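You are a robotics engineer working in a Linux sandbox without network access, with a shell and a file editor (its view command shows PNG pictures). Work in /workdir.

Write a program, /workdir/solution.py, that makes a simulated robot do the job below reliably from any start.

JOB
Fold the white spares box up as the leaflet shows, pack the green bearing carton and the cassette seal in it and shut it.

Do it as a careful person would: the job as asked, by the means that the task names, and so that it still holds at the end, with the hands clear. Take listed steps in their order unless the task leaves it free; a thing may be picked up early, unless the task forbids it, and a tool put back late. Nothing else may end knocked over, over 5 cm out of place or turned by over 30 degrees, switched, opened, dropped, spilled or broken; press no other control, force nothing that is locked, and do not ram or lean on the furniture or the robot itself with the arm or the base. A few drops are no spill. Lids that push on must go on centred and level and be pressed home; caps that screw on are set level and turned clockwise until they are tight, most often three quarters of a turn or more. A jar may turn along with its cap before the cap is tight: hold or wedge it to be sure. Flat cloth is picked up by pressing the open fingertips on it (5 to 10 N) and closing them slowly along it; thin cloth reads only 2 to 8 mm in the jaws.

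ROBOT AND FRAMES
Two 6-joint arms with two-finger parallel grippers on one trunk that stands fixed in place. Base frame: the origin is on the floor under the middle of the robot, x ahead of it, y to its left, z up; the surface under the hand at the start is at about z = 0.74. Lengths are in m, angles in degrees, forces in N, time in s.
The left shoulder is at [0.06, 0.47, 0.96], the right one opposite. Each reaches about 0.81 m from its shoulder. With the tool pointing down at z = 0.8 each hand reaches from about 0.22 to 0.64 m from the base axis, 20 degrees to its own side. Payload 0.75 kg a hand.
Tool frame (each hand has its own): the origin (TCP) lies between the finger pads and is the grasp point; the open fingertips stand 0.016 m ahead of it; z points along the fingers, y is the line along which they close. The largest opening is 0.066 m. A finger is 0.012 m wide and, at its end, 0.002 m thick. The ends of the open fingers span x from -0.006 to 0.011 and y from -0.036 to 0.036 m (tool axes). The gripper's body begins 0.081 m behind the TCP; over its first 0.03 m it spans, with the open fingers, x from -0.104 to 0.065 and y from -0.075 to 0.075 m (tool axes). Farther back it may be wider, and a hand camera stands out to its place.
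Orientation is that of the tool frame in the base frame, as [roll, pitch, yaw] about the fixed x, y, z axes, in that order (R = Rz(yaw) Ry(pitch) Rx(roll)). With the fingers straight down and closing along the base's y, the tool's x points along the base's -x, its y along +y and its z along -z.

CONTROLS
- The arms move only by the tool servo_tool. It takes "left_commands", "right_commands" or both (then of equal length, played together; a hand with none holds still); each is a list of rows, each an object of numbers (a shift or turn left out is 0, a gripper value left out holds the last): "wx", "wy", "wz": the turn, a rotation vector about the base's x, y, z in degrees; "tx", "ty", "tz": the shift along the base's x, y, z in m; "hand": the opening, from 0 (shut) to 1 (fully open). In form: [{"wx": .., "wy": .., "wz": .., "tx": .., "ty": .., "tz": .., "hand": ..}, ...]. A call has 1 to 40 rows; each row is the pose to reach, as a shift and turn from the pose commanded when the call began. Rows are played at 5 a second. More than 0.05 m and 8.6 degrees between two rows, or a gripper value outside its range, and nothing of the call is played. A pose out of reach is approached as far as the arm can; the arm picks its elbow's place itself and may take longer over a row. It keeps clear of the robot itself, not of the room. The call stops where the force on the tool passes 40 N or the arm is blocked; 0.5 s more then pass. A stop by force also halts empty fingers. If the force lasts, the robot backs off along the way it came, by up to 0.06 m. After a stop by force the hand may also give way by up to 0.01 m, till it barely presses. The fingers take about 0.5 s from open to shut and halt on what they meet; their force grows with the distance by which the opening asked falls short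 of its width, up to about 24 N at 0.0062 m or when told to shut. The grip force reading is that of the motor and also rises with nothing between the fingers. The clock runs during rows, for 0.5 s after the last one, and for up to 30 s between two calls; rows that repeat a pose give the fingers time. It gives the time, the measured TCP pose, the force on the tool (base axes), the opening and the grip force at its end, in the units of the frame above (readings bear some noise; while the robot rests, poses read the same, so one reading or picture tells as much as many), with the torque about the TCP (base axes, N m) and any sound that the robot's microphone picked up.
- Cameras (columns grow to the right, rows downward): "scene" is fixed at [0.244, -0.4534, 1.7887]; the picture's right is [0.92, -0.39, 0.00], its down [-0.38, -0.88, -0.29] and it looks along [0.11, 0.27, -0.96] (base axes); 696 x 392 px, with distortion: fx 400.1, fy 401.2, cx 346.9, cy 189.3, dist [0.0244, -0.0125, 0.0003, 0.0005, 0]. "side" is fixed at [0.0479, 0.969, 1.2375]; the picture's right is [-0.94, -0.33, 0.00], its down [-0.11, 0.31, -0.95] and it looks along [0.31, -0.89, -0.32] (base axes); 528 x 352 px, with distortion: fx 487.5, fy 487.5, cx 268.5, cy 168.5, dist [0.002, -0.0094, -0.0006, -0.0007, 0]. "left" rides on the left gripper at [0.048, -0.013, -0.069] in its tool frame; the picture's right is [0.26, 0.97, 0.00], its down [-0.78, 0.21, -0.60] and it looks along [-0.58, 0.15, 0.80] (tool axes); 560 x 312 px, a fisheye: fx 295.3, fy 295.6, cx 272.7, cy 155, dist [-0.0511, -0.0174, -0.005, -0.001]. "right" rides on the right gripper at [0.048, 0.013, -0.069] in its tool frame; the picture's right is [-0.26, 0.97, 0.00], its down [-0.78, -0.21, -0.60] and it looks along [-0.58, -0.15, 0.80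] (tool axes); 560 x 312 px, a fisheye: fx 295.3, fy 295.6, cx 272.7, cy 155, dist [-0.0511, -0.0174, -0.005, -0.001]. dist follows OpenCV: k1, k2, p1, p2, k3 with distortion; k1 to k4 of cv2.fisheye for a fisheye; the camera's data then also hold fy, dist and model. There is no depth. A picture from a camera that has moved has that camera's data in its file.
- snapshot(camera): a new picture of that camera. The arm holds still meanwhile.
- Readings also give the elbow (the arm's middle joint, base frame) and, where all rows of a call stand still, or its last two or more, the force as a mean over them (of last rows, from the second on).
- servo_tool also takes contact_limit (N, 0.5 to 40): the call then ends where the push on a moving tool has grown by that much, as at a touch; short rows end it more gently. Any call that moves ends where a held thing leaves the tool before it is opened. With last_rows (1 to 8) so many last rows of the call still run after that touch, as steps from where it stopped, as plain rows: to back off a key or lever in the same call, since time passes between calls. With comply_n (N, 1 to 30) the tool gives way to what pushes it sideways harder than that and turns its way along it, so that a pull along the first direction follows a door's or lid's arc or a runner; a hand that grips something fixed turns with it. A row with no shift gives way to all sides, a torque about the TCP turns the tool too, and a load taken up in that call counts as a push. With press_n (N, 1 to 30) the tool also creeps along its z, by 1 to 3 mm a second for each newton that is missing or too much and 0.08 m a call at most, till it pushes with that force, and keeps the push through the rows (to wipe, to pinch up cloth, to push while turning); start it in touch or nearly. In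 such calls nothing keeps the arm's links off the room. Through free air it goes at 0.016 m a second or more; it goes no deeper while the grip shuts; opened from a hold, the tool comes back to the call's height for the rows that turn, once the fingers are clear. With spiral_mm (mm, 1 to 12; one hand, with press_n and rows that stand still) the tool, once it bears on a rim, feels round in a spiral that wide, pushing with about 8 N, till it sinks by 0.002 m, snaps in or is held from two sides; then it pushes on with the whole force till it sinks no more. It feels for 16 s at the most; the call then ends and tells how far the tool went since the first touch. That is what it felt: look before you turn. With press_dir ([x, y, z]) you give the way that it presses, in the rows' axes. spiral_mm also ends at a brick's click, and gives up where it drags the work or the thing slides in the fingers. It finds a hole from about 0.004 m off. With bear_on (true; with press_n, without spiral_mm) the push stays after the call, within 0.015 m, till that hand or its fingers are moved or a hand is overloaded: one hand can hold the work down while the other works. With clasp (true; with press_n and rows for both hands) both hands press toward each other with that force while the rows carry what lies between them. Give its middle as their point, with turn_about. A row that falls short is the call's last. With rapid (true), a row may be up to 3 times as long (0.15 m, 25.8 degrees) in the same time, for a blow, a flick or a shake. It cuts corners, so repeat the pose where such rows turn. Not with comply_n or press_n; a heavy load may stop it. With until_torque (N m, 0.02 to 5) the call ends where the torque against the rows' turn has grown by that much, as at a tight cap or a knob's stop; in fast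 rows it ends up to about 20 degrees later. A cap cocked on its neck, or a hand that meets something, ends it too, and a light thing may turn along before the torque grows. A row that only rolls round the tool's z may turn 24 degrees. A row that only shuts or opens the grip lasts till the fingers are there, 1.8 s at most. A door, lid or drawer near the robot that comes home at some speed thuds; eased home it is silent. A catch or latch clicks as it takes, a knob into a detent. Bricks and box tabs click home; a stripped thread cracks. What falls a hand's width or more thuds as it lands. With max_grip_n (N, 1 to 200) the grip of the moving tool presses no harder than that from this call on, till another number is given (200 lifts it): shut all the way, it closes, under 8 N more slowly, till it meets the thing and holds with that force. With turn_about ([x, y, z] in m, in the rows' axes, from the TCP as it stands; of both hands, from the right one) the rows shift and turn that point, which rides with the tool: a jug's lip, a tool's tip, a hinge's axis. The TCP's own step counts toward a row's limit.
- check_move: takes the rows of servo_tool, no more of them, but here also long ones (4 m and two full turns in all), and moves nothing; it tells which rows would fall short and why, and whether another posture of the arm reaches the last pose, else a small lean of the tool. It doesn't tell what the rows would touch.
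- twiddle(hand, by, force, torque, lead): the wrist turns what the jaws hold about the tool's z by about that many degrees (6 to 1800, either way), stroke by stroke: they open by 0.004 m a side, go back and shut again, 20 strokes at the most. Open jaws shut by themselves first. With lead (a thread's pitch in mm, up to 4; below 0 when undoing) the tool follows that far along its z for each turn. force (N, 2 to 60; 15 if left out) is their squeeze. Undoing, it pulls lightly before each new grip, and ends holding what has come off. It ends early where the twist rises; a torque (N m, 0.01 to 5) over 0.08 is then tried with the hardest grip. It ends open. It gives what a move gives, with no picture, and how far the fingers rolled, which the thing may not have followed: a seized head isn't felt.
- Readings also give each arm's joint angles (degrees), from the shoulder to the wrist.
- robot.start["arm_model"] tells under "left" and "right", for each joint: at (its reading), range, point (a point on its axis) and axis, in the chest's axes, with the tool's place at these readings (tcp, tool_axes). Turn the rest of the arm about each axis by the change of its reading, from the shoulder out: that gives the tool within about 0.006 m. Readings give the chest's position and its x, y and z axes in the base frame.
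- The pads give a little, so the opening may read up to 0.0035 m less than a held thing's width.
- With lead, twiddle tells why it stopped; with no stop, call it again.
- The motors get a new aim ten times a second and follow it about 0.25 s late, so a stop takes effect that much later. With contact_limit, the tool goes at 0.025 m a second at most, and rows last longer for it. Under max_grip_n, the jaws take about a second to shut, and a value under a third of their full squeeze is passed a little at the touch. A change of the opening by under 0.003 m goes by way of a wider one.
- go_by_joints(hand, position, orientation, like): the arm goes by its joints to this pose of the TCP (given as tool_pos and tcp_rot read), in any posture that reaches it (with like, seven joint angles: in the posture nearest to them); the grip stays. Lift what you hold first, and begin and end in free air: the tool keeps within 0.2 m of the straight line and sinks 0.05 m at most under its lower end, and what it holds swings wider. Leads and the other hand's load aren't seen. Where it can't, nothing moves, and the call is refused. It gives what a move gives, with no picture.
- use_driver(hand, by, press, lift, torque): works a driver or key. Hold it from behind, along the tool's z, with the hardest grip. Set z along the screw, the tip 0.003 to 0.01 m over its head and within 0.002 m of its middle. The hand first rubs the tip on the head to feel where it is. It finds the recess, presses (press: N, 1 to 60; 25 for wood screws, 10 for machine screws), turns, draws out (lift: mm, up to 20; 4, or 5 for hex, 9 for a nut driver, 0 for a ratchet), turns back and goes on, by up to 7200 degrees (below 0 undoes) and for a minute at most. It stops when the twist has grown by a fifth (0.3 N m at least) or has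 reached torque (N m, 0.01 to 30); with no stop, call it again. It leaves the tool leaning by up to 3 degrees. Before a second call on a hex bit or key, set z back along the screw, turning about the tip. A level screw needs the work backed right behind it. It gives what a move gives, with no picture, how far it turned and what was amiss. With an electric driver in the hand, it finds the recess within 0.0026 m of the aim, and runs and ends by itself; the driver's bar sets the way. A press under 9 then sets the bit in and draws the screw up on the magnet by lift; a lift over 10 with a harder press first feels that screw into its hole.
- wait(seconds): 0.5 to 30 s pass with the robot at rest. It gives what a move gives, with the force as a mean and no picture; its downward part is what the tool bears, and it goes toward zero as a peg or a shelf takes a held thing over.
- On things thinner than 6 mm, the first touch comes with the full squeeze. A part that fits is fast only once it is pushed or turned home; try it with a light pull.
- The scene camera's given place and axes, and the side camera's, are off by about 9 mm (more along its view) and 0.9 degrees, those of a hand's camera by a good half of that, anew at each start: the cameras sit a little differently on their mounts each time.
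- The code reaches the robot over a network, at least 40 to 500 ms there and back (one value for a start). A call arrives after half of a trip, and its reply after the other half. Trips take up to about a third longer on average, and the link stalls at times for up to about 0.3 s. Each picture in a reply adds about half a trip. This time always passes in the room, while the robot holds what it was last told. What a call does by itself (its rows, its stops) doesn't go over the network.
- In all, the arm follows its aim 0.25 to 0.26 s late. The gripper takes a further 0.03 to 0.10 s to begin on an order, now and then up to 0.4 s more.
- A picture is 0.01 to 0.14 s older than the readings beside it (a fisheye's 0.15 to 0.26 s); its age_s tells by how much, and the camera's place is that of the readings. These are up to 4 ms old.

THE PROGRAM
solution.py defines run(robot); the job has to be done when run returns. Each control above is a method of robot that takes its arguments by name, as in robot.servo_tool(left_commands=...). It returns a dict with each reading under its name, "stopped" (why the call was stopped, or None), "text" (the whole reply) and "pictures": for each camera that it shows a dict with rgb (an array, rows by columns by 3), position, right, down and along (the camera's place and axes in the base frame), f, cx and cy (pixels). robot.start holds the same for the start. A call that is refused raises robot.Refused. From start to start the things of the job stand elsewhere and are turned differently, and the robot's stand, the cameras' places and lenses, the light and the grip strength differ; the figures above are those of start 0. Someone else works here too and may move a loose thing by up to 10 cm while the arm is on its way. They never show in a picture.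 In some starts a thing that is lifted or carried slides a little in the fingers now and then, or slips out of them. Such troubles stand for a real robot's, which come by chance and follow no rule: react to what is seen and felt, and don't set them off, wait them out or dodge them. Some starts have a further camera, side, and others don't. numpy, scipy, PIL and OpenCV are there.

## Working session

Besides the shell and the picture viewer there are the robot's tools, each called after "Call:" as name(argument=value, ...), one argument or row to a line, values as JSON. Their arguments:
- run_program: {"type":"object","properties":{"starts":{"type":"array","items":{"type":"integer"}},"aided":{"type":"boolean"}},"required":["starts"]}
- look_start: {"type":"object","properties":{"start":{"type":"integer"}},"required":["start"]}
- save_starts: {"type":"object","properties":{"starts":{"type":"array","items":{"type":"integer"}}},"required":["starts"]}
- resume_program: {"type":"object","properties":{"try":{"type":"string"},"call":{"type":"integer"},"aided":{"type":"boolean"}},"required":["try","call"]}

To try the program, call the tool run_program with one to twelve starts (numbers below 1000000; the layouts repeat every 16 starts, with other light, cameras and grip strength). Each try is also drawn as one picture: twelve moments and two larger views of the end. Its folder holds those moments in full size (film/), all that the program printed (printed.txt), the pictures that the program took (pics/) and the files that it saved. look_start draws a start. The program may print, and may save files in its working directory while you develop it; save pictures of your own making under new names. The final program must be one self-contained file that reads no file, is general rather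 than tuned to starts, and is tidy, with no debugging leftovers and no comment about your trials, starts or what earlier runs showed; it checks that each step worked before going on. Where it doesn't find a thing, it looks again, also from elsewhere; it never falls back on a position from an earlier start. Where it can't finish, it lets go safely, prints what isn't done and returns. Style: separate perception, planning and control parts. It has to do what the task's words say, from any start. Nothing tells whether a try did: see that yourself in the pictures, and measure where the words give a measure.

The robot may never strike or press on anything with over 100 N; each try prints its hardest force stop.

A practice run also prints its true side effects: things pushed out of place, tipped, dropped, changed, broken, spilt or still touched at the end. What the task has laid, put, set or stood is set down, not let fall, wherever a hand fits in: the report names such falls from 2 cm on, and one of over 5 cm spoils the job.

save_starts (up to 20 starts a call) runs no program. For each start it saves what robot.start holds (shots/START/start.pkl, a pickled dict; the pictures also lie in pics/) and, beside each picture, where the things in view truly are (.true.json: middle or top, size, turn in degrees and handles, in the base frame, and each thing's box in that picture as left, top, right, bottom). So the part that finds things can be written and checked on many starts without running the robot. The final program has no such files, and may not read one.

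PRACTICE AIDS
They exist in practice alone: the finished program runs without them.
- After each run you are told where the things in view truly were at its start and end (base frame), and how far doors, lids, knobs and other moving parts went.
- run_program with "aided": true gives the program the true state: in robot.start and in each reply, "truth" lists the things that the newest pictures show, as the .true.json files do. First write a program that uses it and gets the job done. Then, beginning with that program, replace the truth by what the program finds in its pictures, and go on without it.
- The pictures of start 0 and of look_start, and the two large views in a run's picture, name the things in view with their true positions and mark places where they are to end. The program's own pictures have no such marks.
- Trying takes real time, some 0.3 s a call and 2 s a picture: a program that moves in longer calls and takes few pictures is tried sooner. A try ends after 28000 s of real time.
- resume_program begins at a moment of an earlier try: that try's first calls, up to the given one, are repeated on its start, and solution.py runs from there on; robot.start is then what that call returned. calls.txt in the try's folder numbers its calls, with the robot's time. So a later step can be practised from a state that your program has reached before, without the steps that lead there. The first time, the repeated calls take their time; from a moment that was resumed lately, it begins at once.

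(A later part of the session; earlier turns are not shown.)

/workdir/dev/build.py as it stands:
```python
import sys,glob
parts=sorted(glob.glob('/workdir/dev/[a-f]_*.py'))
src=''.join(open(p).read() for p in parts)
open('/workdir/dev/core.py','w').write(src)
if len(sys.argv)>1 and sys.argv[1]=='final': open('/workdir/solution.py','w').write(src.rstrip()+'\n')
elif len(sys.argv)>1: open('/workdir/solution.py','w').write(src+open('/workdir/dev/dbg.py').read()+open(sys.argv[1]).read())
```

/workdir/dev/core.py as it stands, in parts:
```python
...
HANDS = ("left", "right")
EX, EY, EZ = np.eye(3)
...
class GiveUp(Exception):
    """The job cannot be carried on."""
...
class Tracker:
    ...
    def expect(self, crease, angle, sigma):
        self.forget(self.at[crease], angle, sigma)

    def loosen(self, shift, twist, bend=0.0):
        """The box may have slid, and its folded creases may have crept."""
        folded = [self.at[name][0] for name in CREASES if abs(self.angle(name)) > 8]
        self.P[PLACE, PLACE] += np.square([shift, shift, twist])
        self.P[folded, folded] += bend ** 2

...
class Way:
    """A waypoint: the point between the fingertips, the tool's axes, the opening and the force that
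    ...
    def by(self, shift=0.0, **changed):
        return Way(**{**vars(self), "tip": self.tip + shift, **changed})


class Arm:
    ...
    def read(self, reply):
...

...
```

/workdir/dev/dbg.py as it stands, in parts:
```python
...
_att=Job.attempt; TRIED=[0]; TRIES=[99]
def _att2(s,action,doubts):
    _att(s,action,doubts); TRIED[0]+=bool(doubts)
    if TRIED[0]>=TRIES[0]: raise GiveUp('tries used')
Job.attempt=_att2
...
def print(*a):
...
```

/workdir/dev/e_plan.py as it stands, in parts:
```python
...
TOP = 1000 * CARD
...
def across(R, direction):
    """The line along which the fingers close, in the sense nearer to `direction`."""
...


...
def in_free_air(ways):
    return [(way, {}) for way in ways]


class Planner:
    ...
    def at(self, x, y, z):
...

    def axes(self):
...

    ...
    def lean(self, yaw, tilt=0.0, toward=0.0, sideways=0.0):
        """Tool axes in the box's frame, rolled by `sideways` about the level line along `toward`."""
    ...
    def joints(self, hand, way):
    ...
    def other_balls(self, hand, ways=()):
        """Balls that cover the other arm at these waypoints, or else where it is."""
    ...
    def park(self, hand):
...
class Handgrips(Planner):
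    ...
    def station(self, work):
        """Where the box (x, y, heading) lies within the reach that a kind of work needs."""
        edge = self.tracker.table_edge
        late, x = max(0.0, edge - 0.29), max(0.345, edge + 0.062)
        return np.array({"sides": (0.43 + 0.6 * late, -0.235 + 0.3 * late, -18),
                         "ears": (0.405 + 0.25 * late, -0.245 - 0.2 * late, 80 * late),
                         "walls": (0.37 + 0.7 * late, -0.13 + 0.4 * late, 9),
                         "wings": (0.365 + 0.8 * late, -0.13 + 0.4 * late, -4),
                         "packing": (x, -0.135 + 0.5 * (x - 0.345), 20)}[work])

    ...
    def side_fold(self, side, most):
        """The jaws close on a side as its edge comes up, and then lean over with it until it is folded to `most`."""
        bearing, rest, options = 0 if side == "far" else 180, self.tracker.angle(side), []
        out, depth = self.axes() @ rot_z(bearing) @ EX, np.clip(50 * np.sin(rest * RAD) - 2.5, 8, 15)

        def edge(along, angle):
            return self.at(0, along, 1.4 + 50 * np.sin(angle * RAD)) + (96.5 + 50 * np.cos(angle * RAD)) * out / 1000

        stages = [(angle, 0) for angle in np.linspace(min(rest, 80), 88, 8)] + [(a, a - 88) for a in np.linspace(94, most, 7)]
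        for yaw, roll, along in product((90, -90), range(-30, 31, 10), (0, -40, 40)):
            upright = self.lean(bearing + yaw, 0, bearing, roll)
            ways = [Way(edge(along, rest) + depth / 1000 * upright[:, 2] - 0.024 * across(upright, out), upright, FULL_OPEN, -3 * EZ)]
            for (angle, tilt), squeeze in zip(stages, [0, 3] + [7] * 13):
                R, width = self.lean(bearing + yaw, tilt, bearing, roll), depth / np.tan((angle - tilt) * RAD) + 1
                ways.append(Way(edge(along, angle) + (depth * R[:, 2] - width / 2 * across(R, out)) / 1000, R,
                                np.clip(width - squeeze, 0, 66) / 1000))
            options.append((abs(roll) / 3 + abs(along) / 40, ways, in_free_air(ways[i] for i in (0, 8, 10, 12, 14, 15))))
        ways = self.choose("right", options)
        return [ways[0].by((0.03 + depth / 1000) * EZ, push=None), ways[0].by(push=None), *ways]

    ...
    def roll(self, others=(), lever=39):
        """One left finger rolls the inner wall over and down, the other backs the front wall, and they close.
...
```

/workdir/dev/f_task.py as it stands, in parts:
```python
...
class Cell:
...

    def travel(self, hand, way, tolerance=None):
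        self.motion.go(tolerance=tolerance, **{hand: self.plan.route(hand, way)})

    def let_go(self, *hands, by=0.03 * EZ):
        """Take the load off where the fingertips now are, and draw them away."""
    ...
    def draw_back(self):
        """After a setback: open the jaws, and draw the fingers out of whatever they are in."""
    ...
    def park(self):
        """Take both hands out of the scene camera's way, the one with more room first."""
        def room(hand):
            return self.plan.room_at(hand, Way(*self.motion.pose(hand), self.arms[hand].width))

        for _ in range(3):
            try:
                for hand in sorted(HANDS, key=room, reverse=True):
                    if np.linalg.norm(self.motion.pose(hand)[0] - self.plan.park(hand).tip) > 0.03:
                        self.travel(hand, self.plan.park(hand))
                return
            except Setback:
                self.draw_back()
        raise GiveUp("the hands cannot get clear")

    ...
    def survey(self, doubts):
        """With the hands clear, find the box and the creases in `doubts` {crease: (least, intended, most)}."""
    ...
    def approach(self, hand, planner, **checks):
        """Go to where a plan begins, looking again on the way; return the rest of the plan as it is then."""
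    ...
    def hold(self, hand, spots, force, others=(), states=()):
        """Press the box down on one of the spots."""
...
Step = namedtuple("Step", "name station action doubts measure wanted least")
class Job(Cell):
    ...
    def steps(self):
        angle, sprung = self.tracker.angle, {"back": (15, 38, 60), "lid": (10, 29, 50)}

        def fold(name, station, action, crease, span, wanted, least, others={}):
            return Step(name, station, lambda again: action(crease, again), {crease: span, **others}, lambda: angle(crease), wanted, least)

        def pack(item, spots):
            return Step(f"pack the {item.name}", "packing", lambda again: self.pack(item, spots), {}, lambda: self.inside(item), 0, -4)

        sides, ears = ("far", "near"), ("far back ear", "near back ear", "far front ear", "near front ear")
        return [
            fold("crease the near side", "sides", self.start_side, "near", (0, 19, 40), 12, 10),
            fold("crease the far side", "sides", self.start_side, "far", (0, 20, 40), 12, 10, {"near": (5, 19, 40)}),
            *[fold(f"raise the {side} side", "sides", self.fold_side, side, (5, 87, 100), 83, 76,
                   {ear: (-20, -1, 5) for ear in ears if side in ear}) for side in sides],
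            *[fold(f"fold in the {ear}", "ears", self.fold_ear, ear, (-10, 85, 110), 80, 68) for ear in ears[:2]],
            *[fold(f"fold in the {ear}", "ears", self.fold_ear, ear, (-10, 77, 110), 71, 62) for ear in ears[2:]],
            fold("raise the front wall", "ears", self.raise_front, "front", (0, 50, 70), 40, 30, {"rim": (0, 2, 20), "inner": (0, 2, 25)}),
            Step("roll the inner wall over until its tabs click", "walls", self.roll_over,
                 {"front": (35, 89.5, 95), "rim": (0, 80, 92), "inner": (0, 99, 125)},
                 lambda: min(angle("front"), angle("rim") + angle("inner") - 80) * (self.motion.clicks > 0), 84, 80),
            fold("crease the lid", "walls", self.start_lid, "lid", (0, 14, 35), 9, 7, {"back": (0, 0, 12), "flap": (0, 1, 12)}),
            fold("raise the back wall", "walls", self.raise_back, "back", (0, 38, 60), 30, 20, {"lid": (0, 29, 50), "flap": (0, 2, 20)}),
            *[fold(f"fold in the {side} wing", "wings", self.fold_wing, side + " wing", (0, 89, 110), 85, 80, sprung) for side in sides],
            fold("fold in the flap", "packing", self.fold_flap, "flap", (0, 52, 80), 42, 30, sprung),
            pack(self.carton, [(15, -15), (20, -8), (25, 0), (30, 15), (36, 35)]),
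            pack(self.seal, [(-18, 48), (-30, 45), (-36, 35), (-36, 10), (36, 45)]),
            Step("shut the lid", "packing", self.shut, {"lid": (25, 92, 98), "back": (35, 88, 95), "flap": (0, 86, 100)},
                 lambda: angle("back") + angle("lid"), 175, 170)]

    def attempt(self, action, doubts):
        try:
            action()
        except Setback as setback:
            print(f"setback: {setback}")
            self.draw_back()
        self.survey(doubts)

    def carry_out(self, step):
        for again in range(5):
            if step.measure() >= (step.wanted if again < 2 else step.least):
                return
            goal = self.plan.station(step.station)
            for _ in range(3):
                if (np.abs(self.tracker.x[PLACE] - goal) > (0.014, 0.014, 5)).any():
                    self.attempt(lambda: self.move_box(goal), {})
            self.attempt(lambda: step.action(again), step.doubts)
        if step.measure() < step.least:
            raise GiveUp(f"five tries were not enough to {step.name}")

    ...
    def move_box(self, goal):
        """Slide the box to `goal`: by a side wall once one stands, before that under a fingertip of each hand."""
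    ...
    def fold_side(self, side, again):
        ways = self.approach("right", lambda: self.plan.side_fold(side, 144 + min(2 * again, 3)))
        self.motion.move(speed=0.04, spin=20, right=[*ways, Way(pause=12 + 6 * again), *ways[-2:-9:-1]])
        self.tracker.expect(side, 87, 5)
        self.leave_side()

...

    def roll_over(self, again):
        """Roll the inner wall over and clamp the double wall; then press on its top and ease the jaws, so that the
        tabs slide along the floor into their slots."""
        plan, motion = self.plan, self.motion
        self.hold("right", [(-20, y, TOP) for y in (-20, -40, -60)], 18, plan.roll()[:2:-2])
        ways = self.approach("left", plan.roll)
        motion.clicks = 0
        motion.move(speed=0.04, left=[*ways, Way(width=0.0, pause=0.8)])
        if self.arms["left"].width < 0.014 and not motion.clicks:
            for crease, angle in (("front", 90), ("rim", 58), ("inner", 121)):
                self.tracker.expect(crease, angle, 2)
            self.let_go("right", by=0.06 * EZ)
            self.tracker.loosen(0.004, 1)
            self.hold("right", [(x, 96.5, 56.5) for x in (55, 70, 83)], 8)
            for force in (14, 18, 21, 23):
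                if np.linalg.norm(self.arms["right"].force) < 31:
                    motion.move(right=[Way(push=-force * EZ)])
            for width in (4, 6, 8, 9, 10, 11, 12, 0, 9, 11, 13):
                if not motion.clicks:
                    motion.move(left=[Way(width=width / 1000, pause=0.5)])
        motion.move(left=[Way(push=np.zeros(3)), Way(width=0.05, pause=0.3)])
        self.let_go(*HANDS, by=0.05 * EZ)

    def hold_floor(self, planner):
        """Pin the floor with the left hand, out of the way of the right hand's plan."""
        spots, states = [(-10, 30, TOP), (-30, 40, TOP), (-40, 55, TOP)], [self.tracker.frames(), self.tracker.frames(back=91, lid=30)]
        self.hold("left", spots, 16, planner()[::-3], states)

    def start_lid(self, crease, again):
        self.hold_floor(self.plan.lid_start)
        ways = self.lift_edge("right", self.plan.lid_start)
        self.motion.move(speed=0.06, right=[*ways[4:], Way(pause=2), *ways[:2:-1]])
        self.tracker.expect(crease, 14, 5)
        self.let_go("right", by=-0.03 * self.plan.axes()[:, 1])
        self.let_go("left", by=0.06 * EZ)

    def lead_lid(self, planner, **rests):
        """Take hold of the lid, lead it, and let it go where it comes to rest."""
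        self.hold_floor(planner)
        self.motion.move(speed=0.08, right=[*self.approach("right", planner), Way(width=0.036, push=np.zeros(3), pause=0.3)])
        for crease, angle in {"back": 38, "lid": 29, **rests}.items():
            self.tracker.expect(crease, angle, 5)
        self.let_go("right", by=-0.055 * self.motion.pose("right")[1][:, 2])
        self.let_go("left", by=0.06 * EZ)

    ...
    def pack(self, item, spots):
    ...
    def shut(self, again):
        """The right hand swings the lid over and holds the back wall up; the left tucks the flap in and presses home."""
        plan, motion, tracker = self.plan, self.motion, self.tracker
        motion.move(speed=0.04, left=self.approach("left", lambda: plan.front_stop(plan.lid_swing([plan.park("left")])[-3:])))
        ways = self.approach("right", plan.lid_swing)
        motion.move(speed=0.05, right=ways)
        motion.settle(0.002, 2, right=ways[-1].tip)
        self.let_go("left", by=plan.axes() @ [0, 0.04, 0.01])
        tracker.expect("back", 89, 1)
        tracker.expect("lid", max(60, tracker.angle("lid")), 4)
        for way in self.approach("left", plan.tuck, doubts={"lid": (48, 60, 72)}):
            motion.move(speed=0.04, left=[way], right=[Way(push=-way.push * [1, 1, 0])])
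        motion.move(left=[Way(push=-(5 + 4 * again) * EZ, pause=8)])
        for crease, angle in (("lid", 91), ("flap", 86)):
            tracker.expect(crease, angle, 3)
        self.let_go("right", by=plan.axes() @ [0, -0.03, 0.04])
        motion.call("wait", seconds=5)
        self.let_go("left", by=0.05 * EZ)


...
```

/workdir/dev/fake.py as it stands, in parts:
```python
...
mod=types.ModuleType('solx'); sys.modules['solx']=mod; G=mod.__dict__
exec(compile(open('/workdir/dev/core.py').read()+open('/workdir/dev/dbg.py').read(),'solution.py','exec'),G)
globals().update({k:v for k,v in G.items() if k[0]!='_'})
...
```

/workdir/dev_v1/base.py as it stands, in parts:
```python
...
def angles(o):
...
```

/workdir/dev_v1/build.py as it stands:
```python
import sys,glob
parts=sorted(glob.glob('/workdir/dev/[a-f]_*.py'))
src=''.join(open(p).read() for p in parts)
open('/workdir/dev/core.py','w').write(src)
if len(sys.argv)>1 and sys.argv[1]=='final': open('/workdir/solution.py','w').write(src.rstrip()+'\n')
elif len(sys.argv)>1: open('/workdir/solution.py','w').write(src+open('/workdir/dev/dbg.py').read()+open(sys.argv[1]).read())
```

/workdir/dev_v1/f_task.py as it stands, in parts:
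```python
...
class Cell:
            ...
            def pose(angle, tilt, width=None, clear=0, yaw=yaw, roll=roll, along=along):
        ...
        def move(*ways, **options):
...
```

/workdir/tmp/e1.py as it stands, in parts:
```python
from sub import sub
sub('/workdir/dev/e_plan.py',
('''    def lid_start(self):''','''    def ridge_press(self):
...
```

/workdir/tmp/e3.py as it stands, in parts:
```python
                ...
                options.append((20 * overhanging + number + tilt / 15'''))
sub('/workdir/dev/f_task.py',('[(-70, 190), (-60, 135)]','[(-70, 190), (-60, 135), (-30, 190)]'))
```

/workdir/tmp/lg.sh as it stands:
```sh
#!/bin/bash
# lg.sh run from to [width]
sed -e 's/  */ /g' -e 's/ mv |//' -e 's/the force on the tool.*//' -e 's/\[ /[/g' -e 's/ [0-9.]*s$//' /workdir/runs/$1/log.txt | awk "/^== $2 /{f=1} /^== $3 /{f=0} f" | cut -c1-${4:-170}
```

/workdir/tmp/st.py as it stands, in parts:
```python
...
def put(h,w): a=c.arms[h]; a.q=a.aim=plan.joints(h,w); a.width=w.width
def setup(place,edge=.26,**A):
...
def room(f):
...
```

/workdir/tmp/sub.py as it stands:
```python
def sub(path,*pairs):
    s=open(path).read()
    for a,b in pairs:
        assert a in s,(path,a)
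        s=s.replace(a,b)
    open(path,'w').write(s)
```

```bash
cd /workdir; cat > tmp/e2.py <<'EOF'
from sub import sub
sub('/workdir/dev/e_plan.py',
('"walls": (0.37 + 0.7 * late, -0.13 + 0.4 * late, 9)','"walls": (0.393 + 0.3 * late, -0.12 + 0.2 * late, 3)'),
('zip(stages, [0, 3] + [7] * 13)','zip(stages, [-6, 0, 3] + [7] * 13)'),
('stages = [(angle, 0) for angle in np.linspace(min(rest, 80), 88, 8)] +','stages = [(angle, 0) for angle in np.linspace(min(rest, 80), 88, 8)[[0, *range(8)]]] +'),
('in_free_air(ways[i] for i in (0, 8, 10, 12, 14, 15))','in_free_air(ways[i] for i in (0, 9, 11, 13, 15, 16))'))
sub('/workdir/dev/f_task.py',
('''        self.motion.move(speed=0.04, spin=20, right=[*ways, Way(pause=12 + 6 * again), *ways[-2:-9:-1]])
''','''        self.motion.move(speed=0.04, right=ways[:3])
        self.motion.move(speed=0.015, right=[ways[3].by(pause=0.4), *ways[4:8]])
        self.motion.move(speed=0.04, spin=20, right=[*ways[8:], Way(pause=12 + 6 * again), *ways[-2:-9:-1]])
'''),
('''            return Step(name, station, lambda again: action(crease, again), {crease: span, **others}, lambda: angle(crease), wanted, least)
''','''            return Step(name, station, lambda again: action(crease, again), lambda: {crease: span, **others},
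                        lambda: angle(crease), wanted, least)
'''),
('lambda again: self.pack(item, spots), {}, lambda','lambda again: self.pack(item, spots), dict, lambda'),
('''                 {"front": (35, 89.5, 95), "rim": (0, 80, 92), "inner": (0, 99, 125)},
                 lambda: min(angle("front"), angle("rim") + angle("inner") - 80) * (self.motion.clicks > 0), 84, 80),''',
'''                 lambda: locked if self.motion.clicks else rolled, lambda: angle("front") * (self.motion.clicks > 0), 82, 80),'''),
('''        angle, sprung = self.tracker.angle, {"back": (15, 38, 60), "lid": (10, 29, 50)}
''','''        angle, sprung = self.tracker.angle, {"back": (15, 38, 60), "lid": (10, 29, 50)}
        rolled = {"front": (40, 51, 60), "rim": (0, 34, 42), "inner": (0, 72, 80)}
        locked = {"front": (86, 89.5, 93), "rim": (72, 80, 88), "inner": (92, 99, 106)}
'''),
('''self.shut, {"lid": (25''','''self.shut, lambda: {"lid": (25'''),
('def attempt(self, action, doubts):','def attempt(self, action, doubts=dict):'),
('''            self.draw_back()
        self.survey(doubts)''','''            self.draw_back()
        self.survey(doubts())'''),
('self.attempt(lambda: self.move_box(goal), {})','self.attempt(lambda: self.move_box(goal))'))
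s=open('/workdir/dev/f_task.py').read()
a=s.index('    def roll_over('); b=s.index('    def hold_floor(')
s=s[:a]+'''    def roll_over(self, again):
        """Roll the inner wall over, clamp the double wall and bring its tabs home."""
        plan, motion = self.plan, self.motion
        self.hold("right", [(-20, y, TOP) for y in (-20, -40, -60)], 18, plan.roll()[:2:-2])
        ways = self.approach("left", plan.roll)
        motion.clicks = 0
        motion.move(speed=0.04, left=[*ways, Way(width=0.0, pause=0.8)])
        self.expect(2, front=90, rim=68, inner=111)
        for _ in range(3):
            if self.arms["left"].width < 0.014 and not motion.clicks:
                self.let_go("right", by=0.05 * EZ)
                self.tracker.loosen(0.004, 1)
                self.press_tabs()
        with suppress(Setback):
            motion.move(left=[Way(push=np.zeros(3)), Way(width=0.05, pause=0.3)])
        if motion.clicks:
            self.expect(2, front=90, rim=80, inner=99)
        else:
            self.expect(4, front=51, rim=34, inner=72)
        self.let_go(*HANDS, by=0.05 * EZ)

    def press_tabs(self):
        """Press on the double wall's top and ease the jaws, so that the tabs slide along the floor into their slots."""
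        motion, (touch, press) = self.motion, self.approach("right", self.plan.ridge_press)
        motion.move(speed=0.05, right=[touch, press])
        for force in (14, 18, 21, 23):
            if motion.pose("right")[0][2] < touch.tip[2] - 0.012:
                return
            if np.linalg.norm(self.arms["right"].force) < 31:
                motion.move(right=[Way(push=-force * EZ)])
        for width in (4, 6, 8, 9, 10, 11, 12, 0, 9, 11, 13, 0):
            if motion.clicks < 2:
                motion.move(left=[Way(width=width / 1000, pause=0.5)])

'''+s[b:]
s=s.replace('''    def travel(self, hand''','''    def expect(self, sigma, **angles):
        for crease, angle in angles.items():
            self.tracker.expect(crease, angle, sigma)

    def travel(self, hand''')
s=s.replace('''        for crease, angle in {"back": 38, "lid": 29, **rests}.items():
            self.tracker.expect(crease, angle, 5)
''','''        self.expect(5, back=38, lid=29, **rests)
''').replace('''        for crease, angle in (("lid", 91), ("flap", 86)):
            tracker.expect(crease, angle, 3)
''','''        self.expect(3, lid=91, flap=86)
''')
open('/workdir/dev/f_task.py','w').write(s)
sub('/workdir/dev/dbg.py',('''def _att2(s,action,doubts):
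    _att(s,action,doubts); TRIED[0]+=bool(doubts)
    if TRIED[0]>=TRIES[0]: raise GiveUp('tries used')''','''def _att2(s,action,doubts=dict):
    if TRIED[0]>=TRIES[0]: raise GiveUp('tries used')
    _att(s,action,doubts); TRIED[0]+='move_box' not in action.__code__.co_names'''))
EOF
cd tmp; python e2.py; cd ..; python dev/build.py; cat dev/fake.py | head -50; OMP_NUM_THREADS=1 python dev/fake.py 11 2>&1 | tail -25 | cut -c1-200
```

```text
"""Kinematic stand-in for the robot: checks all plans offline on layouts. usage: fake.py starts..."""
import sys,pickle,json,glob,numpy as np,os,types,time
os.chdir('/workdir/tmp')
mod=types.ModuleType('solx'); sys.modules['solx']=mod; G=mod.__dict__
exec(compile(open('/workdir/dev/core.py').read()+open('/workdir/dev/dbg.py').read(),'solution.py','exec'),G)
globals().update({k:v for k,v in G.items() if k[0]!='_'})
class Fake:
    class Refused(Exception): pass
    def __init__(s,n): s.start=pickle.load(open(f'/workdir/shots/{n}/start.pkl','rb')); s.rep={k:v for k,v in s.start.items() if k!='truth'}; s.rep['text']=''; s.rep['stopped']=None
def call(m,name,**k): return m.robot.r.rep
def send(m,plans):
    m.robot.n+=1; m.rows=getattr(m,'rows',0)+max(map(len,plans.values()))
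    for h,p in plans.items():
        a=m.arms[h]; a.aim,a.lag,a.aim_width,a.push,a.told=p[-1]; a.q=a.aim.copy(); a.width=a.aim_width
        if a.width==0 and getattr(CUR[0],'now',None) and h=='left': a.width=CUR[0].now.size
        if h=='left' and abs(a.width-.010)<1e-6: m.clicks=2
Motion.call=call; Motion.send=send; Motion.move=G['_move']; G['save']=lambda *a:None
def survey(c,doubts):
    c.park()
    if not c.failed:
        for k,v in doubts.items(): c.tracker.expect(k,v[1],1)
    if doubts: c.travel('right',c.plan.view_of(next(iter(doubts)),[])); c.park()
    c.now=None; c.furnish()
def attempt(c,action,doubts):
    c.failed=False
    try: action()
    except Setback as e: print('   SETBACK',e); c.draw_back()
    c.survey(doubts)
def find_item(c,item): c.now=item
Job.survey=survey; Job.attempt=attempt; Cell.peek=lambda *a,**k:None; Cell.find_item=find_item; Cell.picture=lambda c,n:None; Item.find=lambda *a:True
def co(c,step):
    goal=c.plan.station(step.station); print('  -',step.name) if os.environ.get('V') else None
    if (np.abs(c.tracker.x[PLACE]-goal)>(.014,.014,5)).any(): c.attempt(lambda:c.move_box(goal),{})
    c.attempt(lambda:step.action(0),step.doubts)
for n in map(int,sys.argv[1:]):
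    t=time.time(); rb=Fake(n); c=begin(rb); tr=c.tracker; T={}; SHOWN.clear(); VERB[0]=float(os.environ.get('ROOM',0.5))
    for q in glob.glob(f'/workdir/shots/{n}/pics/*.true.json'):
        j=json.load(open(q)); T.update({t['name']:t for t in (j['things'] if isinstance(j,dict) else j)})
    cam=tr.take_in('scene',rb.start['pictures']['scene']); tr.table_edge=find_table_edge(cam)
    b=T['white spares box']; tr.x[PLACE]=*b['centre'][:2],wrap(b['yaw']-180)
    for it,k in((c.carton,'green bearing carton'),(c.seal,'cassette seal')): it.place=np.array([*T[k]['centre'][:2],T[k]['yaw']])
    c.tray=find_tray(cam)
    c.furnish(); print('layout',n,'edge',round(tr.table_edge,3))
    c.motion.go(**{h:[c.plan.park(h)] for h in HANDS})
    for step in c.steps(): co(c,step)
    print('   rows',c.motion.rows,'sim s',c.motion.rows/5,'cpu',round(time.time()-t))
layout 11 edge 0.268
Traceback (most recent call last):
  File "/workdir/dev/fake.py", line 45, in <module>
    for step in c.steps(): co(c,step)
                           ~~^^^^^^^^
  File "/workdir/dev/fake.py", line 34, in co
    c.attempt(lambda:step.action(0),step.doubts)
    ~~~~~~~~~^^^^^^^^^^^^^^^^^^^^^^^^^^^^^^^^^^^
  File "/workdir/dev/fake.py", line 28, in attempt
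    c.survey(doubts)
    ~~~~~~~~^^^^^^^^
  File "/workdir/dev/fake.py", line 21, in survey
    for k,v in doubts.items(): c.tracker.expect(k,v[1],1)
               ^^^^^^^^^^^^
AttributeError: 'function' object has no attribute 'items'
```

```bash
cd /workdir; sed -i 's/^def attempt(c,action,doubts):/def attempt(c,action,doubts=dict):/; s/    c.survey(doubts)$/    c.survey(doubts())/; s/c.move_box(goal),{})/c.move_box(goal))/' dev/fake.py; OMP_NUM_THREADS=1 python dev/fake.py 11 2>&1 | tail -25 | cut -c1-200; echo "run=auto('053_start11',verb=1,tries=3)" > tmp/x.py; python dev/build.py tmp/x.py
```

```text
layout 11 edge 0.268
        roll left room 2 tilt 28 to -90 br 180 tip [-45. 206.  50.] joints:2(b0) block0:24(b23) (0.0s)
        front_stop left room 2 tilt 24 to -90 br 0 tip [  0. 133.  30.] flap:2(b4) joints:13(b0) (0.0s)
   rows 5353 sim s 1070.6 cpu 24
```

Call:
resume_program(
  try="053_start11",
  call=370,
  aided=true,
)

```text
start 11: the program ran to its end; ended at 1252 s after 142 calls; force stops 1, the hardest at 40 N; side effects: none; picture: runs/054_start11/film.png
truly, at the start (base frame, m): white spares box middle [0.476, -0.253, 0.741], turned 171.0 degrees; green bearing carton middle [0.411, 0.088, 0.754], turned -12.0 degrees; white spares box inside top [0.475, -0.254, 0.743], turned 171.0 degrees; cassette seal middle [0.436, 0.18, 0.752], turned 165.0 degrees; white spares box back wall middle [0.455, -0.378, 0.741], turned to -0.0 degrees (shut 90.0, open 0.0); white spares box right side middle [0.356, -0.233, 0.741], turned to 0.0 degrees (shut 90.0, open 0.0); white spares box right back ear middle [0.335, -0.357, 0.741], turned to 0.0 degrees (shut 90.0, open 0.0); white spares box left side middle [0.596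, -0.273, 0.741], turned to 0.0 degrees (shut 90.0, open 0.0); white spares box left back ear middle [0.575, -0.397, 0.741], turned to 0.0 degrees (shut 90.0, open 0.0); white spares box lid middle [0.435, -0.498, 0.741], turned to 0.0 degrees (shut 90.0, open 0.0); white spares box front wall middle [0.496, -0.128, 0.741], turned to -0.0 degrees (shut 90.0, open 0.0); blue order tray middle [0.423, 0.134, 0.746], turned -15.0 degrees; white spares box right lid wing middle [0.324, -0.483, 0.741], turned to 0.0 degrees (shut 90.0, open 0.0); white spares box right front ear middle [0.377, -0.107, 0.741], turned to -0.0 degrees (shut 90.0, open 0.0); white spares box wall top middle [0.501, -0.1, 0.741], turned to -0.0 degrees (shut 90.0, open 0.0); white spares box left lid wing middle [0.545, -0.519, 0.741], turned to 0.0 degrees (shut 90.0, open 0.0)
truly, at the end (base frame, m): white spares box middle [0.398, -0.128, 0.742], turned -177.0 degrees; green bearing carton middle [0.411, 0.088, 0.754], turned -12.0 degrees; white spares box inside top [0.398, -0.129, 0.743], turned -177.0 degrees; cassette seal middle [0.436, 0.18, 0.752], turned 165.0 degrees; teal t-shirt middle [0.423, 0.452, 0.794], its own corners (two of the hem, then the upper outer ends) [[0.483, 0.459, 0.746], [0.472, 0.485, 0.745], [0.504, 0.453, 0.758], [0.461, 0.548, 0.783]], the middle of its top edge [0.403, 0.502, 0.848], 10% lying open; white spares box lid flap middle [0.418, -0.492, 0.742], turned to 0.0 degrees (shut 90.0, open 0.0); white spares box right lid wing middle [0.3, -0.385, 0.742], turned to 0.9 degrees (shut 90.0, open 0.0); white spares box lid middle [0.412, -0.376, 0.741], turned to 0.0 degrees (shut 90.0, open 0.0); grey laundry tote middle [0.53, 0.44, 0.782], turned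 180.0 degrees; white spares box right back ear middle [0.333, -0.232, 0.769], turned to 85.2 degrees (shut 90.0, open 0.0); white spares box left lid wing middle [0.523, -0.373, 0.742], turned to 0.9 degrees (shut 90.0, open 0.0); white spares box back wall middle [0.405, -0.254, 0.741], turned to -0.0 degrees (shut 90.0, open 0.0); red t-shirt middle [0.64, 0.431, 0.796], its own corners (two of the hem, then the upper outer ends) [[0.701, 0.368, 0.745], [0.694, 0.415, 0.746], [0.643, 0.55, 0.745], [0.736, 0.431, 0.745]], the middle of its top edge [0.634, 0.498, 0.817], 12% lying open
truly, parts that move: white spares box back wall turns from 90 (shut) to 0 (open) degrees: -0 at the start, -1 to 12.5 on the way, -0 at the end; white spares box right side turns from 90 (shut) to 0 (open) degrees: 0 at the start, -0.1 to 142.2 on the way, 84.7 at the end; white spares box right back ear turns from 90 (shut) to 0 (open) degrees: 0 at the start, -13.2 to 137.2 on the way, 85.2 at the end; white spares box left side turns from 90 (shut) to 0 (open) degrees: 0 at the start, -0.2 to 142.7 on the way, 85.1 at the end; white spares box left back ear turns from 90 (shut) to 0 (open) degrees: 0 at the start, -14.2 to 141.7 on the way, 85.6 at the end; white spares box lid turns from 90 (shut) to 0 (open) degrees: 0 at the start, -0.1 to 0.2 on the way, 0 at the end; white spares box front wall turns from 90 (shut) to 0 (open) degrees: -0 at the start, -1.3 to 91.3 on the way, 51.4 at the end; white spares box right lid wing turns from 90 (shut) to 0 (open) degrees: 0 at the start, 0 to 1.4 on the way, 0.9 at the end
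setback: stopped in row 36 (left hand): the force on the tool passed its limit at 40 N (the readings are from 
GIVEUP tries used
END call 512 t 1252.0 {'front': 51, 'rim': 34, 'inner': 75, 'back': 0, 'lid': 0, 'flap': 0, 'far': 89, 'ffe': 81, 'fbe': 84, 'fw': 1
```

```bash
cd /workdir; tmp/lg.sh 054_start11 9 10 200 | head -90
```

```text
== 9 roll the inner wall over until its tabs click: call 370 t=948.00
 373 est s0.89/272 r0.82/45 box [401.6 -246.4 -0.5] err [-3.4 1.6 0.5]
 375 r [-98 -21 19] e[-0.3 -0.7 -1.4] F[-3 -1 2] w2 far=81 fbe=86 ffe=79 front=48 near=86 nbe=86 nfe=84 [404 -247 742 -1 0]
 376 r [-104 98 19] e[1.4 -2. -0.9] F[-3 -8 5] w2 [398 -124 741 2 0]
 377 r [-97 -19 19] e[0.3 0.5 -0.8] F[-3 -6 2] w30 [398 -124 741 2 0]
 380 est s0.89/378 box [394.2 -122.8 2. ] err [-3.8 1.2 0. ]
 380 bearing carton by scene: True q0.66 [0.4088 0.0815 -9. ] true ([0.411, 0.088, 0.754], -12.0)
 380 cassette seal by scene: True q0.75 [0.4312 0.1796 0. ] true ([0.436, 0.18, 0.752], 165.0)
 roll left room 2 tilt 28 to -90 br 180 tip [-45. 213. 41.] joints:2(b0) block8:20(b0) (0.0s)
 383 est s0.84/270 r0.93/67 box [394.6 -122.8 2. ] err [-3.4 1.2 -0. ]
 386 r [-19 -59 3] e[1.3 1.3 0.4] F[2 1 24] w0 [398 -124 741 2 0]
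 390 est s0.87/290 l0.31/36 box [394.4 -122.9 1.9] err [-3.6 1.1 -0.1]
 ! 392 stopped in row 36 (left hand): 
setback: stopped in row 36 (left hand): 
 393 l [-45 84 41] e[2.5 1.3 -1.1] F[0 1 0] w52 far=84 ffe=90 front=88 inner=64 near=84 nfe=90 rim=40 [401 -129 741 1 0]
 395 r [-17 -62 4] e[-0.1 -0. 0.2] F[1 0 -2] w16 ffe=83 front=51 inner=40 nfe=83 rim=25 [400 -130 741 1 0]
 399 est s0.95/394 box [395.3 -128.7 1.7] err [-4.7 1.3 0.7] front=54~1.3(0.83) rim=12~3.7(0.81) inner=55~4.0(0.81)
 399 bearing carton by scene: True q0.71 [0.4094 0.0888 -10. ] true ([0.411, 0.088, 0.754], -12.0)
 401 est s0.95/395 r0.99/82 box [395.2 -128.7 1.7] err [-4.8 1.3 0.7] front=56~1.1(0.88) rim=11~3.7(0.87) inner=52~3.7(0.87)
 405 est s0.93/288 r0.91/55 box [395.6 -129.1 1.6] err [-4.4 0.9 0.6] rim=11~3.7T25 inner=52~3.7T40
 407 r [-20 -62 3] e[-0.2 -1.6 0.5] F[1 1 27] w0 [400 -130 741 1 0]
 411 est s0.94/313 l0.92/63 box [395.7 -128.7 1.6] err [-4.3 1.3 0.6] rim=12~3.6T25 inner=53~3.5T40
 414 l [-46 95 18] e[-1. -3.3 4. ] F[-1 10 14] w9 far=88 ffe=90 front=91 inner=122 near=88 nfe=90 rim=56 [400 -130 741 1 0]
 418 est s0.99/173 r0.65/17 box [398.9 -131. 1. ] err [-0.1 1. -0. ] rim=68~2.1T60 inner=111~2.1T120 ffe=81~1.5T90
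 420 r [69 106 51] e[-1.5 -1.2 -0.2] F[2 3 14] w0 inner=120 rim=60 [399 -132 742 1 0]
 421 r [68 105 51] e[-1.6 -2. -0.4] F[4 6 23] w0 [399 -133 741 1 0]
 422 r [68 105 51] e[-1.6 -2.2 -0.6] F[3 8 27] w0 [399 -133 741 1 0]
 423 r [68 105 51] e[-1.7 -2.2 -0.6] F[8 12 32] w0 [399 -133 741 1 0]
 424 l [-51 95 17] e[-1.8 -5.6 3.5] F[0 5 11] w8 [398 -133 741 1 0]
 425 l [-51 95 17] e[-1.8 -5.7 3.5] F[-3 10 10] w9 [398 -133 741 1 0]
 426 l [-51 95 16] e[-2. -5.9 2.1] F[-2 8 10] w9 [398 -133 741 1 0]
 427 l [-61 93 10] e[-11.8 -7.5 -3.4] F[-6 12 5] w10 inner=118 [399 -134 741 2 0]
 428 l [-61 93 10] e[-11.9 -7.6 -3.4] F[-1 4 5] w10 [399 -134 741 2 0]
 429 l [-62 92 10] e[-12.6 -8.4 -3.9] F[-2 5 3] w14 inner=115 [399 -135 741 2 0]
 430 l [-62 91 9] e[-13.2 -9.1 -4.7] F[-4 10 3] w12 [399 -135 741 2 0]
 431 l [-62 91 9] e[-13.2 -9.1 -4.9] F[4 -8 7] w9 inner=118 rim=62 [400 -136 741 2 0]
 432 l [-63 91 9] e[-13.4 -9. -5. ] F[-1 5 3] w10 [400 -136 741 2 0]
 433 l [-63 91 9] e[-13.6 -9.2 -5.1] F[-2 4 2] w11 [400 -136 741 2 0]
 434 l [-63 91 9] e[-14.1 -9.2 -5. ] F[-2 4 2] w13 inner=116 [400 -136 741 2 0]
 435 l [-63 91 9] e[-14.2 -9.1 -5. ] F[-3 6 2] w8 inner=118 [400 -136 741 2 0]
 439 est s0.97/157 r0.74/62 box [395.1 -137.4 0.6] err [-0.9 0.6 -0.4] rim=68~1.9T62 inner=111~2.1T118 ffe=81~1.6T90
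 441 r [59 107 51] e[-1.1 -0.5 -0.6] F[5 6 14] w0 [396 -138 742 1 0]
 442 r [59 106 51] e[-1.1 -1.1 -0.6] F[4 6 22] w0 [396 -138 741 1 0]
 443 r [59 106 51] e[-1.2 -1.2 -0.8] F[1 8 28] w0 [396 -138 741 1 0]
 444 r [59 106 51] e[-1.2 -1.1 -0.7] F[6 13 30] w0 [396 -138 741 1 0]
 445 l [-62 96 9] e[-15.9 -10.6 -5.2] F[0 1 4] w8 [395 -138 741 1 0]
 446 l [-62 96 9] e[-15.9 -10.7 -5.3] F[2 -6 7] w9 [395 -139 741 1 0]
 447 l [-62 96 9] e[-15.9 -10.6 -5.3] F[-4 9 2] w9 [395 -139 741 1 0]
 448 l [-62 96 8] e[-16.3 -10.9 -5.9] F[-3 6 1] w10 [395 -139 741 1 0]
 449 l [-63 95 8] e[-16.5 -11.4 -6.2] F[4 -9 2] w10 [395 -139 741 1 0]
 450 l [-63 95 7] e[-16.6 -11.4 -6.3] F[0 0 2] w12 inner=116 [395 -139 741 1 0]
 451 l [-63 95 7] e[-16.7 -11.4 -6.4] F[-1 0 1] w12 [395 -139 741 1 0]
 452 l [-63 95 7] e[-16.8 -11.3 -6.4] F[-1 2 1] w8 [395 -139 741 1 0]
 453 l [-63 95 7] e[-17.2 -11.3 -6.4] F[0 -1 2] w9 [395 -139 741 1 0]
 454 l [-63 96 7] e[-17.3 -10.2 -6.4] F[-4 7 1] w12 [395 -139 741 1 0]
 455 l [-63 95 7] e[-17.4 -11.1 -6.6] F[3 -8 2] w13 [395 -139 741 1 0]
 456 l [-64 95 7] e[-17.5 -11.1 -6.6] F[-1 1 0] w8 [395 -139 741 1 0]
 460 est s0.98/152 r0.70/61 box [390.1 -140.5 -0.8] err [-0.9 0.5 -0.8] rim=68~1.9T63 inner=111~2.2T117 ffe=81~1.6T90
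 463 r [59 106 51] e[-0.7 -1.7 -0.1] F[1 3 14] w0 [391 -141 742 0 0]
 464 r [59 105 51] e[-0.8 -1.8 -0.2] F[7 9 21] w0 [391 -141 742 0 0]
 465 r [59 105 51] e[-0.8 -2. -0.2] F[7 11 24] w0 [391 -141 741 0 0]
 466 r [59 105 51] e[-0.9 -2.1 -0.3] F[8 14 31] w0 [391 -141 741 0 0]
 467 l [-63 96 7] e[-18.9 -12.5 -6.7] F[1 -3 3] w8 [391 -141 741 -1 0]
 468 l [-63 96 7] e[-18.8 -12.6 -6.7] F[5 -10 4] w9 [391 -141 741 -1 0]
 469 l [-63 96 7] e[-19. -12.5 -6.7] F[-3 6 1] w9 [391 -142 741 -1 0]
 470 l [-63 96 6] e[-19.3 -12.4 -7.6] F[2 -4 -1] w10 [391 -142 741 -1 0]
 471 l [-63 96 6] e[-19.3 -12.4 -7.6] F[1 -6 1] w10 [391 -142 741 -1 0]
 472 l [-63 97 6] e[-19.5 -11.5 -8.1] F[-3 4 1] w12 rim=63 [390 -142 741 -1 0]
 473 l [-63 97 6] e[-19.5 -12. -8.1] F[0 -3 2] w12 [390 -142 741 -1 0]
 474 l [-63 96 6] e[-19.4 -12.1 -8.2] F[2 -7 1] w8 [390 -142 741 -1 0]
 475 l [-63 97 6] e[-19.6 -11.7 -8. ] F[-4 6 0] w10 [390 -142 741 -1 0]
 476 l [-63 96 6] e[-19.7 -12.1 -8.1] F[1 -6 2] w12 [390 -142 741 -1 0]
 477 l [-63 96 6] e[-19.7 -12.1 -8.1] F[1 -3 1] w13 inner=114 [389 -142 741 -1 0]
 478 l [-63 96 6] e[-19.7 -12.2 -8.1] F[1 -3 3] w8 inner=116 [389 -142 741 -1 0]
 479 l [-53 106 7] e[-9.2 -2.9 -7.2] F[-2 1 -1] w50 inner=105 rim=61 [388 -141 741 -2 0]
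 483 est s0.99/315 box [376.3 -170.3 -3.8] err [-3.7 0.7 0.2] front=51~1.2(0.97) rim=34~3.8(0.96) inner=73~6.0(0.96)
 486 est s0.99/236 r0.85/53 box [377. -170.2 -3.8] err [-3. 0.8 0.2] inner=76~3.6T70
 488 r [95 -21 18] e[-2.2 -1. -1.8] F[8 5 0] w2 far=86 ffe=84 front=51 inner=70 near=84 nfe=83 rim=36 [380 -171 742 -4 0]
 489 r [112 40 18] e[0.2 -2.6 -1.6] F[-12 -9 3] w2 [398 -123 741 3 0]
 490 r [97 -21 19] e[-0. -0.9 -1.4] F[-12 -8 1] w30 [398 -123 741 3 0]
 493 est s0.98/343 box [394.4 -122.4 3.1] err [-3.6 0.6 0.1]
 496 est s0.97/236 r0.87/84 box [394.3 -122.4 3.1] err [-3.7 0.6 0.1]
 498 r [-18 -36 5] e[-0.5 0. 0.4] F[2 4 29] w0 [398 -123 741 3 0]
 502 est s0.99/239 l0.60/48 box [394.5 -122.7 3.1] err [-3.5 0.3 0.1]
 504 l [-46 81 39] e[-1.2 -17.6 25.3] F[-6 13 23] w38 ffe=90 front=90 inner=102 near=92 nfe=111 rim=14 [398 -125 741 3 0]
 505 l [-46 83 36] e[-0.8 -16. 22. ] F[1 -3 17] w51 inner=93 rim=25 [398 -125 741 3 0]
 509 est s0.98/342 box [394.1 -126.7 3.3] err [-3.9 1.3 0.3] front=51~1.3(0.86) rim=34~3.8(0.84) inner=75~5.9(0.84)
 511 est s0.98/342 r0.89/122 box [394. -126.6 3.4] err [-4. 1.4 0.4] front=51~1.2(0.93) rim=34~3.6(0.92) inner=75~3.6(0.92)
GIVEUP tries used
END call 512 t 1252.0 {'front': 51, 'rim': 34, 'inner': 75, 'back': 0, 'lid': 0, 'flap': 0, 'far': 89, 'ffe': 81, 'fbe': 84, 'fw': 1, 'near': 84, 'nfe': 83, 'nbe': 83, 'nw': 0}
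```

```bash
cd /workdir; for s in 11 2 4 13 0 6 15; do echo "s$s: $(tmp/lg.sh 053_start$s 9 10 200 | grep -E '^ [0-9]+ l .* w[0-9]+ .*front=(8|9)' | cut -c1-130 | sed 's/far=[0-9]* //;s/near=[0-9]* //' | head -4)"; done; grep -n "def pointing" -A6 dev/a_geom.py
cat > tmp/s7.py <<'EOF'
from st import *
from itertools import product
def press(opts):
    frames=tr.frames(); out=[]
    for x,width,tilt,side,yaw in opts:
        R=plan.lean(yaw,tilt,90,side); ax=across(R,plan.axes()[:,0])
        w=Way(plan.at(x,96.5,56)+ax*width/2,R,width)
        out.append((plan.room('right',plan.joints('right',w),w.width,plan.other_balls('right'),frames,True),x,width,tilt,side,yaw))
    return max(out)
def left(along,roll,tilt=1,y=99,z=14,w=.008): return Way(plan.at(along,y,z),plan.lean(180,tilt,-90,roll),w)
setup((.39,-.13,0)); print((plan.axes().T@left(0,16).R)[:,2],(plan.axes().T@plan.lean(90,20,90,10))[:,2])
for place in product((.37,.39,.41),(-.15,-.13,-.11),(-5,5,15)):
    setup(place,rim=68,inner=111); o=f'{place}'
    for along,roll in ((-15,0),(-15,12),(-15,22),(-30,12)):
        w=left(along,roll); put('right',plan.park('right'))
        a=min(plan.room('left',plan.joints('left',v),v.width,plan.other_balls('left'),{},True) for v in (w,left(along,roll,28,206,50,.06))); put('left',w)
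        b=press(product((70,85),(0,.066),(15,25),(0,-8,-16,8,16),(90,-90)))
        o+=f' | {a:3.0f} {b[0]:3.0f} {b[1]} {b[2]*1e3:2.0f} {b[3]} {b[4]:3d}'
    print(o)
EOF
cd tmp; OMP_NUM_THREADS=1 python s7.py
```

```text
s11:  392 l [-17 97 10] e[-2.1 -1.7 -3.7] F[-6 16 6] w8 ffe=90 front=90 inner=114 nfe=90 rim=66 [378 -133 741 8 0]
 417 l [-19 102 6] e[-2.9 0.7 -7.7] F[-5 8 -1] w50 front=85 inner=87 rim=49 [388 -122 742 8 0]
 437 l [-29 81 44] e[1. -17.7 30.1] F[-4 11 25] w38 ffe=121 front=91 inner=92 nfe=93 rim=17 [379 -137 741 6 0]
 438 l [-29 83 42] e[1.2 -15.4 28.4] F[-1 0 20] w50 ffe=119 front=89 inner=82 nfe=89 rim=28 [379 -137 741 6 0]
s2:  460 l [-16 97 11] e[-0.9 -1.9 -3. ] F[-4 10 7] w8 ffe=90 front=90 inner=113 nfe=90 rim=67 [369 -139 741 8 0]
 478 l [-31 97 10] e[-1.5 -1.4 -4. ] F[-4 12 2] w8 ffe=90 front=90 inner=116 nfe=90 rim=64 [365 -133 741 8 0]
 520 l [-29 80 46] e[1. -18.5 32. ] F[-7 18 27] w41 ffe=128 front=91 inner=86 nfe=104 rim=20 [370 -135 741 8 0]
 521 l [-28 81 44] e[1.5 -18.1 29.9] F[-3 3 19] w51 ffe=125 front=90 inner=81 nfe=90 rim=27 [370 -135 741 8 0]
s4:  391 l [-17 98 8] e[-2.2 -0.8 -5.5] F[-7 18 7] w8 ffe=90 front=90 inner=110 nfe=90 rim=70 [373 -126 741 9 0]
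 446 l [-13 80 47] e[1.6 -18.9 33. ] F[-10 20 28] w39 ffe=132 front=91 inner=88 nfe=113 rim=17 [371 -130 741 9 0]
 469 l [-35 98 8] e[-4.5 -0.5 -5.4] F[-6 16 5] w8 ffe=90 front=90 inner=111 nfe=90 rim=69 [374 -133 741 9 0]
s13:  467 l [-49 94 21] e[-4.3 -4.4 7.1] F[-8 15 16] w8 ffe=90 front=91 inner=122 nfe=90 rim=58 [403 -117 741 8 0]
 491 l [-49 99 17] e[-4.4 -4.1 3.6] F[-6 8 2] w50 front=88 inner=104 rim=46 [406 -116 741 9 0]
 515 l [-50 96 11] e[-4.8 -3. -3.1] F[-6 15 7] w8 ffe=90 front=90 inner=120 nfe=90 rim=60 [399 -117 741 8 0]
 570 l [-44 78 47] e[1.5 -20.1 32.7] F[-8 18 28] w38 ffe=124 front=89 inner=113 nfe=90 rim=-6 [405 -120 741 8 0]
s0:  433 l [-17 97 9] e[-2.2 -1.2 -4.5] F[-7 16 7] w8 ffe=90 front=90 inner=114 nfe=90 rim=66 [375 -135 741 8 0]
 457 l [-14 98 11] e[0.2 -0. 0.5] F[-5 9 0] w33 front=88 inner=98 rim=50 [377 -127 742 8 0]
 492 l [-15 82 40] e[-0.4 -17. 25.9] F[-4 10 22] w37 ffe=90 front=89 inner=106 nfe=108 rim=12 [369 -136 741 9 0]
 512 l [-19 98 6] e[-3.8 -0.8 -8.3] F[-7 18 3] w8 ffe=90 front=90 inner=119 nfe=90 rim=61 [370 -139 741 9 0]
s6:  403 l [-18 96 11] e[-2.7 -2.4 -2.8] F[3 -3 8] w8 ffe=90 front=90 inner=110 nfe=90 rim=70 [365 -136 741 8 0]
 427 l [-14 99 11] e[-1.8 -1.4 -2.5] F[-1 5 1] w50 front=85 inner=87 rim=48 [371 -125 741 8 0]
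 452 l [-12 81 44] e[3.2 -17.5 30.7] F[-7 16 25] w40 ffe=120 front=90 inner=101 nfe=90 rim=9 [367 -142 741 9 0]
 476 l [-32 96 11] e[-1.9 -2.4 -3.1] F[-5 14 4] w8 ffe=90 front=90 inner=116 nfe=90 rim=64 [371 -143 741 8 0]
s15:  405 l [-18 98 11] e[-3.3 -0.6 -2.6] F[2 0 6] w8 ffe=90 front=90 inner=109 nfe=90 rim=71 [370 -135 741 8 0]
67:def pointing(yaw, tilt=0.0, toward=0.0):
68-    """Fingers down, turned by `yaw`, then leant by `tilt` so that they point to the bearing `toward`."""
69-    return rot_z(toward) @ rot_y(-tilt) @ rot_z(yaw - toward) @ rot_y(180)
70-
71-
72-class Kinematics:
73-    """An arm with a ball wrist. Angles: bearing, upper arm from upright, elbow bend, roll, pitch, roll."""
[ 0.27559537 -0.01745241 -0.96111529] [-0.16317591  0.34202014 -0.92541658]
(0.37, -0.15, -5) | -54   9 85  0 25  16 | -54  18 85 66 25   0 | -59  23 85 66 25  -8 | -54  21 85 66 25  -8
(0.37, -0.15, 5) | -50   9 85  0 25  16 |  -4  17 85  0 25   8 | -56  21 85 66 25  -8 | -50  21 85 66 25  -8
(0.37, -0.15, 15) |  -9   8 85  0 25  16 | -50  15 85  0 25   8 | -33  20 85  0 25   0 | -50  20 85 66 25  -8
(0.37, -0.13, -5) | -54   9 85  0 25  16 | -60  17 85  0 25   8 | -54  21 85  0 25   0 | -60  20 85 66 25  -8
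(0.37, -0.13, 5) |   6   8 85  0 25  16 | -50  14 85  0 25   8 | -58  19 85  0 25   0 | -52  18 85 66 25  -8
(0.37, -0.13, 15) |  -9   4 85  0 25  16 | -53  12 85  0 25   8 | -33  18 85  0 25   0 | -52  17 85 66 25  -8
(0.37, -0.11, -5) | -58   9 85  0 25  16 | -58  14 85  0 25   8 | -54  18 85  0 25   0 | -57  18 85 66 25  -8
(0.37, -0.11, 5) |   2   4 85  0 25  16 | -51  11 85  0 25   8 | -59  17 85 66 25 -16 | -53  16 85 66 25  -8
(0.37, -0.11, 15) |  -9   0 85 66 25   0 | -55  11 85 66 25  -8 | -33  17 85 66 25 -16 | -54  15 85 66 25 -16
(0.39, -0.15, -5) | -68  11 85  0 25  16 | -54  16 85  0 25   8 | -60  20 85  0 25   0 | -54  20 85 66 25  -8
(0.39, -0.15, 5) | -56   7 85  0 25  16 |   3  13 85  0 25   8 | -56  19 85  0 25   0 |   1  18 85 66 25  -8
(0.39, -0.15, 15) | -54   3 85  0 25  16 | -26  11 85  0 25   8 | -33  17 85  0 25   0 | -33  16 85 66 25  -8
(0.39, -0.13, -5) | -53   7 85  0 25  16 | -60  13 85  0 25   8 | -52  18 85  0 25   0 | -60  17 85 66 25  -8
(0.39, -0.13, 5) |   3   3 85  0 25  16 |   2  11 85 66 25  -8 | -58  17 85 66 25 -16 |   0  15 85  0 25   0
(0.39, -0.13, 15) |   3   0 85 66 25   0 | -52  11 85 66 25  -8 | -33  17 85 66 25 -16 | -52  15 85 66 25 -16
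(0.39, -0.11, -5) | -57   3 85  0 25  16 | -59  11 85 66 25  -8 | -52  17 85 66 25 -16 | -58  15 85  0 25   0
(0.39, -0.11, 5) |   2   0 85 66 25   0 |   1  11 85 66 25  -8 | -60  17 85 66 25 -16 | -50  15 85 66 25 -16
(0.39, -0.11, 15) |   3   0 85 66 25   0 | -54  10 85 66 25  -8 | -33  16 85 66 25 -16 | -54  15 85 66 25 -16
(0.41, -0.15, -5) | -68  11 85 66 25   0 | -54  12 85  0 25   8 | -60  17 85 66 25 -16 | -55  16 85 66 25  -8
(0.41, -0.15, 5) | -68   7 85 66 25   0 | -51  11 85 66 25  -8 | -55  17 85 66 25 -16 |   1  15 85  0 25   0
(0.41, -0.15, 15) | -68   3 85 66 25   0 | -54  11 85 66 25  -8 | -52  17 85 66 25 -16 | -52  15 85 66 25 -16
(0.41, -0.13, -5) | -59   1 85  0 25  16 | -59  11 85 66 25  -8 | -54  17 85 66 25 -16 | -60  15 85 66 25 -16
(0.41, -0.13, 5) | -52   0 85 66 25   0 |   4  11 85 66 25  -8 | -57  17 85 66 25 -16 |   2  15 85 66 25 -16
(0.41, -0.13, 15) |   0  -3 85  0 25   8 | -51  10 85 66 25  -8 | -19  16 85 66 25 -16 | -51  15 85 66 25 -16
(0.41, -0.11, -5) | -56   0 85 66 25   0 | -60  11 85 66 25  -8 |   0  15 85 66 25 -16 | -59  15 85 66 25 -16
(0.41, -0.11, 5) |   3  -3 85  0 25   8 |   3   8 85 66 25  -8 | -59  14 85 66 25 -16 |   2  14 85 66 25 -16
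(0.41, -0.11, 15) |   6  -4 85 66 25  -8 | -53   5 85 66 25  -8 | -51  12 85 66 25 -16 | -53  12 85 66 25 -16
```

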